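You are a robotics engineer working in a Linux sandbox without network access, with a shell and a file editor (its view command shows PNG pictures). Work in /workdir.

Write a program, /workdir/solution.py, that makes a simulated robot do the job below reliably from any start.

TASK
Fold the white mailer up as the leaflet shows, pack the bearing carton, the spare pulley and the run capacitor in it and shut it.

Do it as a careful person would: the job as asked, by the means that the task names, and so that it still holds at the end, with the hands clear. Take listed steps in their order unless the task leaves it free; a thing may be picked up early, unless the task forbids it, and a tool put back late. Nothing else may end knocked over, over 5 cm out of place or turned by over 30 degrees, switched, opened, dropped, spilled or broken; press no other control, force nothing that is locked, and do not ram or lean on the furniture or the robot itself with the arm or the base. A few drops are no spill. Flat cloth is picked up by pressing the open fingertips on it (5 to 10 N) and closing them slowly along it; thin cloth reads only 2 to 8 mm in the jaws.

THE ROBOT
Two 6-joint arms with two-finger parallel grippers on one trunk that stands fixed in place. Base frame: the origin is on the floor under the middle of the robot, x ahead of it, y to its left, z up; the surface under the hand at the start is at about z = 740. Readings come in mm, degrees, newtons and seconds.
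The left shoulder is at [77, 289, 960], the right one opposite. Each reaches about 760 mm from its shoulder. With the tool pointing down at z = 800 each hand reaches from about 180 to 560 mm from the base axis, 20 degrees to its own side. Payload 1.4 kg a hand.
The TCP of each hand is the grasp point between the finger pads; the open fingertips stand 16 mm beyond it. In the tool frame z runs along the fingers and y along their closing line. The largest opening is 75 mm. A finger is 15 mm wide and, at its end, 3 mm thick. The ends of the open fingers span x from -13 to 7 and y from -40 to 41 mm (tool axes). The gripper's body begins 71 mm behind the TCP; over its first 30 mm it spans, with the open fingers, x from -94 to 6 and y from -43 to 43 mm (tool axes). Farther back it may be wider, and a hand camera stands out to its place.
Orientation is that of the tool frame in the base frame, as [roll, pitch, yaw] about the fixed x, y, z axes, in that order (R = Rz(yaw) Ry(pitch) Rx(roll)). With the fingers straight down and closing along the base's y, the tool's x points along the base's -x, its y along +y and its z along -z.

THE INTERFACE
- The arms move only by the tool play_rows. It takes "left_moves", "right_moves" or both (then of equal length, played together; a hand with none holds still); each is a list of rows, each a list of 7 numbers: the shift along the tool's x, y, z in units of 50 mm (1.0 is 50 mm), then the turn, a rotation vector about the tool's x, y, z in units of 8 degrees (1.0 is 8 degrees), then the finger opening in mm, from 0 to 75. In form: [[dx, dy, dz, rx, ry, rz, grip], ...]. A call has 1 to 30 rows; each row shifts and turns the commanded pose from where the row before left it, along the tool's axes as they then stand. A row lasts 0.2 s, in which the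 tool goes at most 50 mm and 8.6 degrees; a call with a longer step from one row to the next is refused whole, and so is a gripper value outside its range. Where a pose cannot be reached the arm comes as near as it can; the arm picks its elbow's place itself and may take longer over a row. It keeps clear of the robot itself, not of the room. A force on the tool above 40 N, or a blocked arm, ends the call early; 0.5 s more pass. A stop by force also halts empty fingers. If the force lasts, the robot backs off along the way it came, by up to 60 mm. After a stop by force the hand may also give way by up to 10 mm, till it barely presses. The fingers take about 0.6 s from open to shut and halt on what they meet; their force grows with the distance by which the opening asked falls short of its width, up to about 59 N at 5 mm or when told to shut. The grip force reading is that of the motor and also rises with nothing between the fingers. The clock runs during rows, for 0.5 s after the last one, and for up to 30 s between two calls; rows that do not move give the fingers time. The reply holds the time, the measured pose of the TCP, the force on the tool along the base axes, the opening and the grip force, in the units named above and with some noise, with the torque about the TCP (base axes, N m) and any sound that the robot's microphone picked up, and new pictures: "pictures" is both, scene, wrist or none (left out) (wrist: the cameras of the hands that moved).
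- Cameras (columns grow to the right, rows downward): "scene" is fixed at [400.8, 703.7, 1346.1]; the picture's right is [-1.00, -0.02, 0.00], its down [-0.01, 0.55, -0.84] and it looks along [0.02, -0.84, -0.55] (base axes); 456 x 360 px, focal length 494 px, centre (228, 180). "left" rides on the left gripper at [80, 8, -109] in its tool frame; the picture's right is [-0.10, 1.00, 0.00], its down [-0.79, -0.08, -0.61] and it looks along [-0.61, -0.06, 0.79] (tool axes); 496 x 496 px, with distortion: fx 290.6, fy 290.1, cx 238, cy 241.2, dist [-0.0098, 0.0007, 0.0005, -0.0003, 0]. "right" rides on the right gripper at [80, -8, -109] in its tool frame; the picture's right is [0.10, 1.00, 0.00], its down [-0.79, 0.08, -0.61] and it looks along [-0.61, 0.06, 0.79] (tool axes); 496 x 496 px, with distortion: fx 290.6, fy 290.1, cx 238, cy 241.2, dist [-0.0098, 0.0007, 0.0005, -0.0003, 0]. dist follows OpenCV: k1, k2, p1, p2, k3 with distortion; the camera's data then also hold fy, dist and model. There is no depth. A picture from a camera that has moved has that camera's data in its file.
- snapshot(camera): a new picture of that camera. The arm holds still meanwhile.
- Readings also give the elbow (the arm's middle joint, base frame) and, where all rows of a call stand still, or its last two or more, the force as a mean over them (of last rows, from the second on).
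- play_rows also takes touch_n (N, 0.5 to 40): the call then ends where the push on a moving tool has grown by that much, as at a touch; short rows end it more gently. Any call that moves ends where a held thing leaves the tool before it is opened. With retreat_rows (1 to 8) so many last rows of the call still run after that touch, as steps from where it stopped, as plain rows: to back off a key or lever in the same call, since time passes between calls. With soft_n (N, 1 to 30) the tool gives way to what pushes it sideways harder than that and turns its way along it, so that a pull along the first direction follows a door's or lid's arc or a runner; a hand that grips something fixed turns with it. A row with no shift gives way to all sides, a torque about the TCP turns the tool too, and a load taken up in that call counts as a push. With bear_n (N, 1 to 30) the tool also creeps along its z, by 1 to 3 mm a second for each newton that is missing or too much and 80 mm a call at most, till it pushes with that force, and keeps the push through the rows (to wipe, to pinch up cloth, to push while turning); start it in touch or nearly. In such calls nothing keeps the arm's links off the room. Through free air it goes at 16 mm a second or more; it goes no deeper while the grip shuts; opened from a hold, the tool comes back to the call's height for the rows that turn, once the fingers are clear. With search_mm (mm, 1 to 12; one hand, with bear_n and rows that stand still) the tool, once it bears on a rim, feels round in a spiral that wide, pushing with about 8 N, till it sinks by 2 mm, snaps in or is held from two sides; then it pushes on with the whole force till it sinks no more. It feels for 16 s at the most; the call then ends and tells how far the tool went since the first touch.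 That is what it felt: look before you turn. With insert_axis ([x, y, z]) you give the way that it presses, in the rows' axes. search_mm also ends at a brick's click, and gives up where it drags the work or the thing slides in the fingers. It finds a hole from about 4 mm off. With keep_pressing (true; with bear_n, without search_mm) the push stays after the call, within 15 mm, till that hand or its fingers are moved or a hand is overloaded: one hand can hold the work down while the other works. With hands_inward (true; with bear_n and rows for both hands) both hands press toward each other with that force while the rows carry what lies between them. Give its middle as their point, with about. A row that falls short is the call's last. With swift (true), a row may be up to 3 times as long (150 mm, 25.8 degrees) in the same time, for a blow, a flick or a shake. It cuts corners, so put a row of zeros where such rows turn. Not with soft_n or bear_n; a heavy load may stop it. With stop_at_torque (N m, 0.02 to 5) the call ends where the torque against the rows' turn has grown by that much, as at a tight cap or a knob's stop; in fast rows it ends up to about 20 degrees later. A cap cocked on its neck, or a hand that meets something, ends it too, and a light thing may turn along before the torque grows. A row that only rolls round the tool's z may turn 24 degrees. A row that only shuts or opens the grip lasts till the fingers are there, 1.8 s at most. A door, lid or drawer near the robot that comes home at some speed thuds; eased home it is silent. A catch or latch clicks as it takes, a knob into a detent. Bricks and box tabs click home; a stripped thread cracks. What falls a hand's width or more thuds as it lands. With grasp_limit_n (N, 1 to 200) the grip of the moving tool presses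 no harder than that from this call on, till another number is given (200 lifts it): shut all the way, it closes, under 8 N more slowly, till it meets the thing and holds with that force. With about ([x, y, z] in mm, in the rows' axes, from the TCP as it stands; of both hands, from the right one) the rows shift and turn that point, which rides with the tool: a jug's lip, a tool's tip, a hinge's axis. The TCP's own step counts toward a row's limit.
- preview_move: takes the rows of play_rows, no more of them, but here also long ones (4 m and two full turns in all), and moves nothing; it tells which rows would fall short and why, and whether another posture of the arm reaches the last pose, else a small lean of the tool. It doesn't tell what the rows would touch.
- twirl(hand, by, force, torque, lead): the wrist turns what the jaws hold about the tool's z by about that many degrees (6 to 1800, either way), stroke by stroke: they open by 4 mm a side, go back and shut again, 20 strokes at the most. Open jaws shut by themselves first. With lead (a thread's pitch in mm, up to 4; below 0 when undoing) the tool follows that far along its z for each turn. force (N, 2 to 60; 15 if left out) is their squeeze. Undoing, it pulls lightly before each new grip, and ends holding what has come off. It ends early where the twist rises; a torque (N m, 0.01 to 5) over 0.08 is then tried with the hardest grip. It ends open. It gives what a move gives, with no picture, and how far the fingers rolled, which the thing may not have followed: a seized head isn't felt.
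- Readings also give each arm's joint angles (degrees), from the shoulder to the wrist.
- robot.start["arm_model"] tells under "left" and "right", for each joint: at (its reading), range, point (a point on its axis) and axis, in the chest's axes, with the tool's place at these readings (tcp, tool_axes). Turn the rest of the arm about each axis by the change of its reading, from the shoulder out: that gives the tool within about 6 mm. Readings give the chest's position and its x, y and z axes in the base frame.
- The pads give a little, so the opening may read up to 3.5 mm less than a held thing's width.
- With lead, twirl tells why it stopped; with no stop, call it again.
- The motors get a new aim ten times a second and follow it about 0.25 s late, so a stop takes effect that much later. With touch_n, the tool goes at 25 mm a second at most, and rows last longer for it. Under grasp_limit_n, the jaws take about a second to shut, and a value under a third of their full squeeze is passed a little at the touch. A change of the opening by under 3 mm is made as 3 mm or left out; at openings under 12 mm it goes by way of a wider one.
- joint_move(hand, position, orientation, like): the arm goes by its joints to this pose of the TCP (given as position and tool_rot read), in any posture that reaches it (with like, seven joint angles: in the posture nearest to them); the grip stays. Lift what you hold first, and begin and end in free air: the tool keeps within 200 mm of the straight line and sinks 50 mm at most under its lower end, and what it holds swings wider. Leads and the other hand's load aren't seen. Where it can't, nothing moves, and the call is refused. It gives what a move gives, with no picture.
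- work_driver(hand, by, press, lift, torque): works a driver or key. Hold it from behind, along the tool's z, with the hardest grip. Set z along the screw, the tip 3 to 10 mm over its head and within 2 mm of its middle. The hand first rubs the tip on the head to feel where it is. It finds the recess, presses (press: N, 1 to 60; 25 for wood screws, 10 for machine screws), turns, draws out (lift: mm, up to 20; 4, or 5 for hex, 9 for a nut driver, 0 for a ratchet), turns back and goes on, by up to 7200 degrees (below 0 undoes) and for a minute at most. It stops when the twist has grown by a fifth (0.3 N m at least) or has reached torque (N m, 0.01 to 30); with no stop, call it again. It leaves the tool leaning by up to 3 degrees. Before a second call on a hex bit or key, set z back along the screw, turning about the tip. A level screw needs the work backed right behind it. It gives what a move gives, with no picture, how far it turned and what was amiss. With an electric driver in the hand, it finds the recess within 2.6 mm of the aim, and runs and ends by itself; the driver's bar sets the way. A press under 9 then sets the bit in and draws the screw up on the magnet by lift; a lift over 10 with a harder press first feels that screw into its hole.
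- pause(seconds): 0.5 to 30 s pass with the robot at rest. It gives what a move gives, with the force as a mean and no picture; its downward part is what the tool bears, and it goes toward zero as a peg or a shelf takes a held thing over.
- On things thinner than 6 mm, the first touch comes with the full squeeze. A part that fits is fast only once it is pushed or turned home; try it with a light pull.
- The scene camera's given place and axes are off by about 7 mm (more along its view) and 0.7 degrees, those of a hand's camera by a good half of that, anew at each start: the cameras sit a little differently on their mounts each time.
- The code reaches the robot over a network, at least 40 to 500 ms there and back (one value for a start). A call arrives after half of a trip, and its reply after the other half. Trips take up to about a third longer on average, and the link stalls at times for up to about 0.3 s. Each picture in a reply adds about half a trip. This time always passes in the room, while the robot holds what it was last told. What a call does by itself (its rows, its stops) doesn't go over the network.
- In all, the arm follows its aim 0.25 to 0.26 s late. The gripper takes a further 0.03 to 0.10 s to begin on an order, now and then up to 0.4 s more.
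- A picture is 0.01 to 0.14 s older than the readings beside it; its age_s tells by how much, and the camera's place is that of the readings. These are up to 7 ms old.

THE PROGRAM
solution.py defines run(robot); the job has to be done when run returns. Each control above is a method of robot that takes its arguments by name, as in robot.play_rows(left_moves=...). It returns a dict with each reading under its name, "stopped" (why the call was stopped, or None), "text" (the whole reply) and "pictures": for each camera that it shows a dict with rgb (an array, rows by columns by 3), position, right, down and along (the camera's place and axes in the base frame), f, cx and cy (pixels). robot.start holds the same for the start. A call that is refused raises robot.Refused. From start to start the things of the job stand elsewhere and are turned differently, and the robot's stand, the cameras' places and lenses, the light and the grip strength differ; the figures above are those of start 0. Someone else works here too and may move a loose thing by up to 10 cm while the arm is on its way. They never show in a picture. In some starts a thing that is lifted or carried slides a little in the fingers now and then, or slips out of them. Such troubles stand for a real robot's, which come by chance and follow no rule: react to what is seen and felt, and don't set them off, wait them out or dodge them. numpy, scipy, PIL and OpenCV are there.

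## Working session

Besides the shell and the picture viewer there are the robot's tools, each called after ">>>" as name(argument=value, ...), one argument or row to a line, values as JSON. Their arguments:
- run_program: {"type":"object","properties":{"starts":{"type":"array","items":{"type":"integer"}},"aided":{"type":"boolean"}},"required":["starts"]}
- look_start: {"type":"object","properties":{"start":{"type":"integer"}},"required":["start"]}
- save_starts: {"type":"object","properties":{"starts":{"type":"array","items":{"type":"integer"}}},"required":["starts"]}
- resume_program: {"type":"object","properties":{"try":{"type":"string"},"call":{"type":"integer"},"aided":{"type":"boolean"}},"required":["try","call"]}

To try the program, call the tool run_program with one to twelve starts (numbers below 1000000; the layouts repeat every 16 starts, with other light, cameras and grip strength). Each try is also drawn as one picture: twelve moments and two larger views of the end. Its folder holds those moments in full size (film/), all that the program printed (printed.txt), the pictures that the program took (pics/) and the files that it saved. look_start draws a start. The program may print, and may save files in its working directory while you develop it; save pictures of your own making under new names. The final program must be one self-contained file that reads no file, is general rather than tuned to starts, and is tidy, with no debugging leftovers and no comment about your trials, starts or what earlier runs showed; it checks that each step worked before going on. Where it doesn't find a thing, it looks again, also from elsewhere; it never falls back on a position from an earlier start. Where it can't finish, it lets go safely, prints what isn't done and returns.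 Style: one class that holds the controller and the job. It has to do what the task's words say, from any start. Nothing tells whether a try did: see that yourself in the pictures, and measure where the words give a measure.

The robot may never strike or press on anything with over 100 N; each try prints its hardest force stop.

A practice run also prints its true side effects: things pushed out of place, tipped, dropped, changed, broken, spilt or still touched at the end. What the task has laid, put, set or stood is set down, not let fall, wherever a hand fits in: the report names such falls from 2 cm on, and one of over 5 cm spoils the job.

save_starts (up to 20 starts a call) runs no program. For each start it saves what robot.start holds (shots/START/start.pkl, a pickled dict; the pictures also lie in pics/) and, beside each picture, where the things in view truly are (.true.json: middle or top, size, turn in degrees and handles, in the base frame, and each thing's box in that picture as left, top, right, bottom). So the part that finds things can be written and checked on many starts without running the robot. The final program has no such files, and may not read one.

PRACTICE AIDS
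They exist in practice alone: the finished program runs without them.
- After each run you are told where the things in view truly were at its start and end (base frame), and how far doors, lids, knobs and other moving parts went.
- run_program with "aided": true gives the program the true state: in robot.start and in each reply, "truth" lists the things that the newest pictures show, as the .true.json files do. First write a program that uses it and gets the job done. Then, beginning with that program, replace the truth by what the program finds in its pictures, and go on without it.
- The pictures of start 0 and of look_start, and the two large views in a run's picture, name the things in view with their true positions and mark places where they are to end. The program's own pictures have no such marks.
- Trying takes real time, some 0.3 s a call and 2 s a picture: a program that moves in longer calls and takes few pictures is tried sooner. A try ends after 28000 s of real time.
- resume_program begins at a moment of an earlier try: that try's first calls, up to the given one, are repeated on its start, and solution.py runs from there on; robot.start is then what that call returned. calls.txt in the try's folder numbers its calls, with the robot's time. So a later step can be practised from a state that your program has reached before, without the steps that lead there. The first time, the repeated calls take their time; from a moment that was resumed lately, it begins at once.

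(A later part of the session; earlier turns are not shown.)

```bash
cd /workdir; ls p w runs | head -120; wc -l p/*.py
```

```text
p:
base.py
ctl.py
dev.py
job.py
mk.sh
off.py
x1.py
x2.py

runs:
002_start4
003_start0
003_start4
004_start0
005_start0
006_start0
007_start0
008_start0
009_start0
010_start0
011_start0
012_start0
013_start0
014_start0
015_start0
016_start0
017_start0
018_start0
019_start0
020_start0
021_start0
022_start0
023_start0
024_start0
025_start0

w:
all_left.png
all_right.png
all_scene.png
cal.pkl
cal0.py
cal1.py
cal2.py
ctl.py
e1.py
e10.py
e11.py
e12.py
e13.py
e14.py
e15.py
e2.py
e3.py
e4.py
e5.py
e6.py
e7.py
e8.py
e9.py
fit0.py
fit1.py
k0.py
k1.py
kin.py
lib.py
lib0.py
m.py
mk.sh
o.sh
o2.py
o3.py
ortho.png
ortho.py
outline.pkl
s0.png
show.py
t.py
t2.py
v.png
vis.py
  290 p/base.py
  221 p/ctl.py
   73 p/dev.py
  277 p/job.py
   41 p/off.py
    6 p/x1.py
    7 p/x2.py
  915 total
```

```bash
cd /workdir; cat p/base.py p/ctl.py
```

```text
"""Fold the white mailer, pack the three parts in it and shut it.

Lengths are in mm, angles in degrees, forces in N.  The mailer's own frame has its origin in the
middle of the floor panel, X to the right, Y towards the lid and Z up.
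"""
import re
from collections import namedtuple
from functools import lru_cache

import cv2
import numpy as np
from scipy.ndimage import map_coordinates
from scipy.optimize import least_squares
from scipy.spatial.transform import Rotation

HANDS = ('left', 'right')
OTHER = {'left': 'right', 'right': 'left'}
SIDE = {'left': -1, 'right': 1}
TABLE = 740.0
CARD = 3.0
EX, EY, UP = np.eye(3)
ZERO = np.zeros(3)


# ---------------------------------------------------------------- rotations

def cos(a):
    return np.cos(np.radians(a))


def sin(a):
    return np.sin(np.radians(a))


def unit(v):
    return np.asarray(v, float) / np.linalg.norm(v)


def cross(a, b):
    return np.array([a[1] * b[2] - a[2] * b[1], a[2] * b[0] - a[0] * b[2], a[0] * b[1] - a[1] * b[0]])


def turn(vector):
    """Matrix of a rotation vector."""
    return cv2.Rodrigues(np.radians(np.asarray(vector, float)))[0]


def turn_of(R):
    """Rotation vector of a matrix."""
    return Rotation.from_matrix(R).as_rotvec(degrees=True)


def axes(along, across):
    """Tool axes with the fingers pointing one way and closing as near as may be along another."""
    z = unit(along)
    y = unit(across - z * (across @ z))
    return np.array([cross(y, z), y, z]).T


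def wrap(a):
    return (a + 180) % 360 - 180


# ---------------------------------------------------------------- arms

SHOULDER = {'left': np.array([60, 300, 960.0]), 'right': np.array([60, -300, 960.0])}
JOINT_LOW = np.array([-148, -88, -75, -88, -88, -118.0])
JOINT_HIGH = np.array([148, 118, 85, 88, 88, 118.0])
STIFFNESS = np.array([65, 75, 60, 13, 11, 8.0])  # N m / rad
FLANGE = np.array([[0, 0, 1.0], [0, 1, 0], [-1, 0, 0]])
WRIST_TO_TCP = np.array([44, 0, 166.3])
TIP = np.array([-3, 0, 16.0])
OPEN = 75.0

# How an arm differs from its readings: camera shift (3) and turn (3), joint offsets (6),
# shift (3) and tilt (2) of the arm's foot, sag of two wrist joints (2).
ERROR_MEAN = np.r_[np.zeros(17), 0.8, 1.7]
ERROR_SPREAD = np.array([2, 2, 2.5, .5, .5, .5, 1.5, 1, 1, 4, 2, 2, 15, 15, 10, .7, .7, .3, .4])

Chain = namedtuple('Chain', 'p R shoulder elbow forearm wrist pitch_axis')


def chain(hand, q):
    """Forward kinematics."""
    yaw = turn(UP * q[0])
    side = yaw[:, 1]
    shoulder = SHOULDER[hand] + 20 * yaw[:, 0]
    elbow = shoulder + yaw @ turn(EY * q[1]) @ (0, 0, 264)
    forearm = elbow + yaw @ turn(EY * (q[1] + q[2])) @ (245, 0, 60)
    R = yaw @ turn(EY * (q[1] + q[2] + q[3]))
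    wrist = forearm + 74 * R[:, 0]
    R = R @ turn(UP * q[4]) @ turn(EX * q[5]) @ FLANGE
    return Chain(wrist + R @ WRIST_TO_TCP, R, shoulder, elbow, forearm, wrist, side)


def joints(hand, p, R):
    """Inverse kinematics: the joint angles, and the mm by which the arm could stretch farther."""
    w = p - R @ WRIST_TO_TCP - SHOULDER[hand]
    yaw = np.degrees(np.arctan2(w[1], w[0]))
    M = turn(-UP * yaw) @ R @ FLANGE.T
    pitch = np.arctan2(-M[2, 0], M[0, 0])
    if pitch < -np.pi / 2:
        pitch += 2 * np.pi
    r = np.hypot(w[0], w[1]) - 20 - 74 * np.cos(pitch)
    z = w[2] + 74 * np.sin(pitch)
    upper, lower, span = 264.0, 252.24, np.hypot(r, z)
    bend = np.arccos(min(1, max(-1, (span ** 2 - upper ** 2 - lower ** 2) / (2 * upper * lower))))
    q1 = np.degrees(np.arctan2(r, z) - np.arctan2(lower * np.sin(bend), upper + lower * np.cos(bend)))
    q2 = np.degrees(bend) - 76.24
    q4 = np.degrees(np.arcsin(min(1, max(-1, M[1, 0]))))
    q5 = np.degrees(np.arctan2(-M[1, 2], M[1, 1]))
    return np.array([yaw, q1, q2, np.degrees(pitch) - q1 - q2, q4, q5]), 512 - span


def give(hand, q, force, at):
    """Joint angles by which the aim must lead for the tool point `at` to push with a force."""
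    c = chain(hand, q)
    point = c.p + c.R @ at
    hinges = ((UP, SHOULDER[hand]), (c.pitch_axis, c.shoulder), (c.pitch_axis, c.elbow), (c.pitch_axis, c.forearm),
              (cross((c.wrist - c.forearm) / 74, c.pitch_axis), c.wrist), (c.R[:, 2], c.wrist))
    return np.degrees([cross(axis, point - on) @ force / 1000 for axis, on in hinges] / STIFFNESS)


def joint_errors(hand, q, error):
    """Offsets of the joints, with the sag of the wrist under the hand's weight."""
    c = chain(hand, q)
    centre = c.wrist + c.R @ (5, 0, 75)
    pitch = cross(0.7 * (centre - c.forearm) + 0.6 * (c.wrist - c.forearm), -UP) @ c.pitch_axis
    side = cross(0.7 * (centre - c.wrist), -UP) @ cross((c.wrist - c.forearm) / 74, c.pitch_axis)
    return error[6:12] + 9.81e-3 * np.array([0, 0, 0, error[17] * pitch, error[18] * side, 0])


def true_pose(hand, q, error):
    """Where the tool truly is at these joint readings."""
    c = chain(hand, q + joint_errors(hand, q, error))
    foot, tilt = SHOULDER[hand] - 40 * UP, turn((error[15], error[16], 0))
    return tilt @ (c.p - foot) + foot + error[12:15], tilt @ c.R


def reading_for(hand, p, R, error):
    """The joint readings at which the tool truly is at a pose, and the stretch that is left."""
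    foot, tilt = SHOULDER[hand] - 40 * UP, turn((error[15], error[16], 0))
    q, stretch = joints(hand, tilt.T @ (p - foot - error[12:15]) + foot, tilt.T @ R)
    return q - joint_errors(hand, q - error[6:12], error), stretch


def finger_balls():
    """One finger as balls (x, y, z, radius) in the tool frame, its pad at y = 0."""
    balls = []
    for height, count in ((2, 2), (9, 3), (18, 3), (29, 4), (42, 4), (57, 4)):
        r = 1.5 + 0.177 * height
        balls += [(x, r, 16 - height, r) for x in np.linspace(7 - r, r - 13 - height, count)]
    return np.array(balls)


FINGER = finger_balls()
FINGERS = 2 * len(FINGER)
HAND = np.array([(x, y, -87, 19) for x in (-76, -44, -12) for y in (-25, 0, 25)]
                + [(-44, 0, -118, 33), (-44, 0, -145, 33), (80, 0, -109, 19), (50, 0, -114, 12), (20, 0, -118, 14)])


def arm_balls(hand, p, R, grip):
    """The whole arm as balls (x, y, z, radius): fingers, hand, wrist, forearm."""
    c = chain(hand, joints(hand, p, R)[0])
    finger = FINGER + (0, grip / 2, 0, 0)
    tool = np.vstack([finger, finger * (1, -1, 1, 1), HAND])
    tool[:, :3] = tool[:, :3] @ R.T + p
    links = [(*c.wrist, 36), (*(c.wrist + c.forearm) / 2, 36), (*c.forearm, 38)]
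    links += [(*(c.forearm + (c.elbow - c.forearm) * t), 36) for t in (0.2, 0.4, 0.6, 0.8, 1)]
    return np.vstack([tool, links])


# ---------------------------------------------------------------- the mailer

Panel = namedtuple('Panel', 'parent hinge out outline')


def blank():
    """The panels as they lie in the flat blank: parent, a point of the crease, the way out, outline."""
    def rectangle(x0, x1, y0, y1):
        return [(x0, y0), (x1, y0), (x1, y1), (x0, y1)]

    corner = [(77.6, 237), (77.6, 273), (74.8, 283.5), (67, 291.3), (56.5, 294.2)]
    panels = {
        'floor': (None, (0, 0), (0, 0), rectangle(-93.3, 93.3, -59, 59)),
        'front': ('floor', (0, -59), (0, -1), rectangle(-90, 90, -121.6, -59)),
        'back': ('floor', (0, 59), (0, 1), rectangle(-90, 90, 59, 121.9)),
        'lid': ('back', (0, 121.9), (0, 1), rectangle(-82, 82, 121.9, 237)),
        'tuck': ('lid', (0, 237), (0, 1), corner + [(-x, y) for x, y in corner[::-1]]),
    }
    ear = [(90, 62), (144.5, 66), (144.5, 104.5), (119.7, 118), (90, 120.2)]
    wing = [(82, 124.5), (96, 128.2), (106.5, 135), (117.5, 146), (126.2, 157.7), (136.1, 173.5), (136.1, 211.8), (82, 231)]
    for side, s in SIDE.items():
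        for name, parent, x, outline in (
                ('front ear', 'front', 90, [(x, -y) for x, y in ear]),
                ('back ear', 'back', 90, ear),
                ('outer', 'floor', 93.3, rectangle(93.3, 156.3, -60.3, 60.3)),
                ('top', f'{side} outer', 156.3, rectangle(156.3, 163.1, -56.4, 56.4)),
                ('inner', f'{side} top', 163.1, [(163.1, -56.2), (224, -53.2), (224, 53.2), (163.1, 56.2)]),
                ('wing', 'lid', 82, wing)):
            panels[f'{side} {name}'] = (parent, (s * x, 0), (s, 0), [(s * x, y) for x, y in outline])
    result = {}
    for name, (parent, hinge, out, outline) in panels.items():
        outline = np.array(outline, float)
        if cv2.contourArea(outline.astype('f4'), True) < 0:
            outline = outline[::-1]
        result[name] = Panel(parent, np.r_[hinge, 0.0], np.r_[out, 0.0], outline)
    return result


def borders(outline, count=10):
    """A convex outline as lines (nx, ny, offset) with the outside positive."""
    step = np.roll(outline, -1, 0) - outline
    normal = step[:, ::-1] * (1, -1) / np.linalg.norm(step, axis=1)[:, None]
    return np.resize(np.c_[normal, -np.sum(normal * outline, 1)], (count, 3))


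PANELS = blank()
INDEX = {name: i for i, name in enumerate(PANELS)}
BORDERS = np.array([borders(panel.outline) for panel in PANELS.values()])
# A shape is the mailer's place on the table, its tilt (right side up) and the angle of each crease.
FLAT = dict.fromkeys(['x', 'y', 'yaw', 'tilt', *list(PANELS)[1:]], 0.0)


@lru_cache(512)
def _frames(values):
    shape = dict(zip(FLAT, values))
    yaw, tilt = turn(UP * shape['yaw']), turn(-EY * shape['tilt'])
    edge = -EX * 93.3 * np.sign(shape['tilt'])
    Rs = [yaw @ tilt]
    ts = [yaw @ (edge - tilt @ edge) + (shape['x'], shape['y'], TABLE + CARD / 2)]
    for name, panel in list(PANELS.items())[1:]:
        R, t = Rs[INDEX[panel.parent]], ts[INDEX[panel.parent]]
        fold = turn(cross(panel.out, UP) * shape[name])
        Rs.append(R @ fold)
        ts.append(t + R @ (panel.hinge - fold @ panel.hinge))
    return np.array(Rs), np.array(ts)


def frames(shape):
    """For all panels, the turns and shifts that take blank coordinates to the base frame."""
    return _frames(tuple(shape[name] for name in FLAT))


def frame(shape, name):
    Rs, ts = frames(shape)
    return Rs[INDEX[name]], ts[INDEX[name]]


def panel_gaps(shape, points):
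    """Distances (panels by points) from the card."""
    Rs, ts = frames(shape)
    local = (points[None] - ts[:, None]) @ Rs
    outside = (local[..., :2] @ BORDERS[..., :2].transpose(0, 2, 1) + BORDERS[:, None, :, 2]).max(2)
    return np.hypot(np.maximum(outside, 0), local[..., 2]) - CARD / 2


def block_gaps(points, centre, R, half):
    """Signed distances from a block."""
    d = np.abs((points - centre) @ R) - half
    return np.linalg.norm(np.maximum(d, 0), axis=1) + np.minimum(d.max(1), 0)


# A waypoint: true pose of the TCP, opening, the force to push with, the tool point that pushes,
# and how the mailer's shape then differs from the present one.
Key = namedtuple('Key', 'p R grip force at change')


def key_at(point, R, grip, force=ZERO, at=TIP, change=None):
    """The waypoint that puts the tool point `at` on a point."""
    return Key(point - R @ at, R, grip, force, np.asarray(at, float), change or {})


def backed(key, distance=0.0, up=0.0):
    """The waypoint drawn back along the fingers and raised, pushing on nothing."""
    return key._replace(p=key.p - key.R[:, 2] * distance + UP * up, force=ZERO)


def between(keys, step, angle=5, force=3, grip=8):
    """Waypoints in small steps from the first key on through the others."""
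    path = []
    for a, b in zip(keys, keys[1:]):
        w = turn_of(a.R.T @ b.R)
        count = int(np.ceil(max(1, np.linalg.norm(b.p - a.p) / step, np.linalg.norm(w) / angle,
                                np.linalg.norm(b.force - a.force) / force, abs(b.grip - a.grip) / grip)))
        for t in np.arange(1, count + 1) / count:
            path.append(b._replace(p=a.p + (b.p - a.p) * t, R=a.R @ turn(w * t), grip=a.grip + (b.grip - a.grip) * t,
                                   force=a.force + (b.force - a.force) * t))
    return path


class Stuck(Exception):
    """A step could not be done."""


class MailerJob:
    """The controller of both arms and the job that they do."""

    def __init__(self, robot):
        self.robot = robot
        self.reply = robot.start
        self.random = np.random.default_rng(0)
        self.error = {hand: ERROR_MEAN.copy() for hand in HANDS}
        self.command = {hand: self.read_pose(hand) for hand in HANDS}
        self.key = {hand: self.here(hand, OPEN) for hand in HANDS}
        self.squeezing = dict.fromkeys(HANDS, False)
        self.holding = {}
        self.shape = dict(FLAT)
        self.blocks = {}

    # ------------------------------------------------------------ readings

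    def read_pose(self, hand):
        R = Rotation.from_euler('xyz', self.reply[f'{hand}_tool_rot'], degrees=True).as_matrix()
        return np.array(self.reply[f'{hand}_position'], float), R

    def read_joints(self, hand):
        return joints(hand, *self.read_pose(hand))[0]

    def here(self, hand, grip=None):
        """Where the hand truly is, as a waypoint."""
        p, R = true_pose(hand, self.read_joints(hand), self.error[hand])
        return Key(p, R, self.key[hand].grip if grip is None else grip, ZERO, TIP, {})

    def gap(self, hand):
        return self.reply[f'{hand}_finger_gap']

    def shaped(self, change):
        return {**self.shape, **change}

    def on(self, panel, point, change={}):
        """A point of a panel, given as in the flat blank, in the base frame."""
        R, t = frame(self.shaped(change), panel)
        return R @ point + t

    # ------------------------------------------------------------ moving

    def aim(self, hand, key):
        """The joint angles to command for a waypoint, and the degrees of room that the joints have left."""
        q, stretch = reading_for(hand, key.p, key.R, self.error[hand])
        if key.force.any():
            q = q + give(hand, q, key.force, key.at)
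        return q, min((q - JOINT_LOW).min(), (JOINT_HIGH - q).min(), stretch / 2, (q[2] + 68) / 2)

    def rows(self, hand, path):
        """Rows for play_rows along a path, and the waypoint that each one heads for."""
        rows, heads = [], []
        p, R = self.command[hand]
        for i, key in enumerate(path):
            goal = chain(hand, self.aim(hand, key)[0])
            w = turn_of(R.T @ goal.R)
            count = int(np.ceil(max(1, np.linalg.norm(goal.p - p) / 48, np.linalg.norm(w) / 8.4)))
            shift, w = (goal.p - p) / count, w / count
            grip = 0 if self.squeezing[hand] else np.clip(key.grip, 0, OPEN)
            for _ in range(count):
                rows.append([float(v) for v in (*(R.T @ shift / 50), *(w / 8), grip)])
                p, R = p + shift, R @ turn(w)
                heads.append((i, p, R))
        return rows, heads

    def call(self, control, **arguments):
        try:
            self.reply = getattr(self.robot, control)(**arguments)
        except self.robot.Refused as refusal:
            raise Stuck(f'{control} was refused: {refusal}') from None

    def anchor(self, hand):
        """After a stop, give the arm an aim that is known exactly: the pose that it has."""
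        self.command[hand] = self.read_pose(hand)
        self.key[hand] = self.here(hand)
        try:
            self.call('joint_move', hand=hand, position=self.reply[f'{hand}_position'],
                      orientation=self.reply[f'{hand}_tool_rot'], like=self.reply[f'{hand}_joint angles'])
        except Stuck:
            pass

    def play(self, hand, path, **options):
        """Follow a path.  Returns False where a force or the arm's reach ended it early."""
        rows, heads = self.rows(hand, path)
        for first in range(0, len(rows), 30):
            part = heads[first:first + 30]
            self.call('play_rows', **{f'{hand}_moves': rows[first:first + 30]}, **options)
            self.key[hand], self.command[hand] = path[part[-1][0]], part[-1][1:]
            text = self.reply['text']
            if self.reply['stopped'] or 'out of reach' in text:
                self.anchor(hand)
                slipped = re.search(r'row (\d+).*left the tool', text)
                if not slipped:
                    return False
                return self.play(hand, path[part[min(int(slipped[1]), len(part)) - 1][0]:], **options)
        return True

    def move(self, hand, keys, step=8, hold=0, **options):
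        """Go through waypoints in straight lines, and stay for some rows at the last."""
        path = between([self.key[hand], *keys], step)
        return self.play(hand, path + path[-1:] * hold, **options)

    def squeeze(self, hand, force):
        """Shut the jaws and keep them squeezing; returns the opening at which they halt."""
        self.squeezing[hand] = True
        self.play(hand, [self.key[hand]], grasp_limit_n=force)
        self.play(hand, [self.key[hand]] * 2)
        self.key[hand] = self.key[hand]._replace(grip=self.gap(hand))
        return self.gap(hand)

    def let_go(self, hand, keys, **options):
        """Stop squeezing, and go through waypoints."""
        self.squeezing[hand] = False
        return self.move(hand, keys, **options)

    # ------------------------------------------------------------ planning

    def clearance(self, hand, key, touch=()):
        """The least gap between the arm and anything that it is not meant to touch."""
        balls = arm_balls(hand, key.p, key.R, key.grip)
        points, radii = balls[:, :3], balls[:, 3]
        card = panel_gaps(self.shaped(key.change), points) - radii
        table = points[:, 2] - radii - TABLE
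        for name in touch:
            (table if name == 'table' else card[INDEX[name]])[:FINGERS] = 99
        gaps = [card.min(), table.min(), (block_gaps(points, (60, 0, 875), np.eye(3), (120, 410, 22)) - radii).min() - 8]
        gaps += [(block_gaps(points, *block) - radii).min() for name, block in self.blocks.items() if name not in touch]
        other = self.key[OTHER[hand]]
        other = arm_balls(OTHER[hand], other.p, other.R, other.grip)
        gaps.append((np.linalg.norm(points[:, None] - other[:, :3], axis=2) - radii[:, None] - other[:, 3]).min() - 8)
        return min(gaps)

    def trouble(self, hand, keys, touch):
        """How far waypoints fall short of a comfortable reach and clearance, and the worst of both."""
        rooms = np.array([self.aim(hand, key)[1] for key in keys])
        gaps = np.array([self.clearance(hand, key, touch) for key in keys])
        cost = np.sum(np.maximum(7 - rooms, 0) ** 2) + np.sum(np.maximum(12 - gaps, 0) ** 2) / 4
        return cost + 8 * np.sum(np.maximum(2 - rooms, 0) ** 2 + np.maximum(2 - gaps, 0) ** 2), min(rooms.min(), gaps.min() + 4)

    def plan(self, hand, make, ranges, touch=(), flips=(1, -1), tries=90):
        """Choose the free values of a move.

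        `make(flip, *values)` gives its waypoints; each range is (lowest, liked best, highest).
        Returns the cost, the room that is left and the arguments for `make`.
        """
        low, liked, high = np.array(ranges, float).T

        def judge(flip, values):
            cost, room = self.trouble(hand, make(flip, *values), touch)
            return cost + 30 * np.sum(((values - liked) / (high - low + 1e-9)) ** 2), room, (flip, *values)

        found = [judge(flip, liked) for flip in flips]
        if min(found)[0] > 1:
            found += [judge(flip, self.random.uniform(low, high)) for flip in flips for _ in range(tries // 5)]
            best = min(found)
            for spread in np.geomspace(0.3, 0.02, tries):
                flip, *values = best[2]
                step = self.random.normal(0, spread, len(low)) * (high - low) * (self.random.random(len(low)) < 0.7)
                best = min(best, judge(flip, np.clip(values + step, low, high)))
            found.append(best)
        return min(found)

    def choose(self, hand, what, make, ranges, touch=(), **options):
        """The arguments of the best move; raises Stuck where there is none."""
        cost, room, values = self.plan(hand, make, ranges, touch, **options)
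        if room < 0:
            cost, room, values = min((cost, room, values), self.plan(hand, make, ranges, touch, **{**options, 'tries': 300}))
        if room < 0:
            raise Stuck(f'the {hand} hand finds no way to {what}')
        return values

    def route(self, hand, goal):
        """A path through free air to a waypoint, by the joints."""
        def key_of(q):
            return goal._replace(force=ZERO, change={}, **dict(zip('pR', true_pose(hand, q, self.error[hand]))))

        def line(a, b, step):
            count = int(np.abs((b - a) * (1.3, 1.3, 1, .7, .6, .4)).max() / step) + 1
            return [a + (b - a) * t for t in np.arange(1, count + 1) / count]

        ends = [self.aim(hand, key._replace(force=ZERO))[0] for key in (self.key[hand], goal)]
        tight = [self.clearance(hand, key_of(q)) - 2 for q in ends]

        def free(a, b):
            for q in line(a, b, 2.5):
                need = min(15, *(gap + np.abs(q - end).max() * 0.7 for gap, end in zip(tight, ends)))
                if self.clearance(hand, key_of(q)) < need:
                    return False
            return True

        trees = [[(ends[0],)], [(ends[1],)]]
        nodes = ends if free(*ends) else None
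        for attempt in range(600):
            if nodes is not None:
                break
            grown, far = trees[attempt % 2], trees[1 - attempt % 2]
            branch = grown[self.random.integers(len(grown))]
            step = self.random.normal(0, 1, 6) * (12, 12, 12, 18, 18, 25) + (0, -8, -4, 4, 0, 0) + (far[0][0] - branch[-1]) * 0.2
            q = np.clip(branch[-1] + step, JOINT_LOW + (60, 30, 12, 4, 4, 4), JOINT_HIGH - (60, 4, 4, 4, 4, 4))
            if free(branch[-1], q):
                grown.append((*branch, q))
                near = min(far, key=lambda other: np.abs(other[-1] - q).sum())
                if free(q, near[-1]):
                    nodes = [*grown[-1], *near[::-1]][::1 - 2 * (attempt % 2)]
        if nodes is None:
            raise Stuck(f'the {hand} hand finds no free way')
        path, i = [], 0
        while i < len(nodes) - 1:
            j = next(j for j in range(len(nodes) - 1, i, -1) if j == i + 1 or free(nodes[i], nodes[j]))
            path += [key_of(q) for q in line(nodes[i], nodes[j], 3.5)]
            i = j
        return path

    def travel(self, hand, goal):
        if not self.play(hand, self.route(hand, goal)):
            raise Stuck(f'the {hand} arm was stopped on its way')
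```

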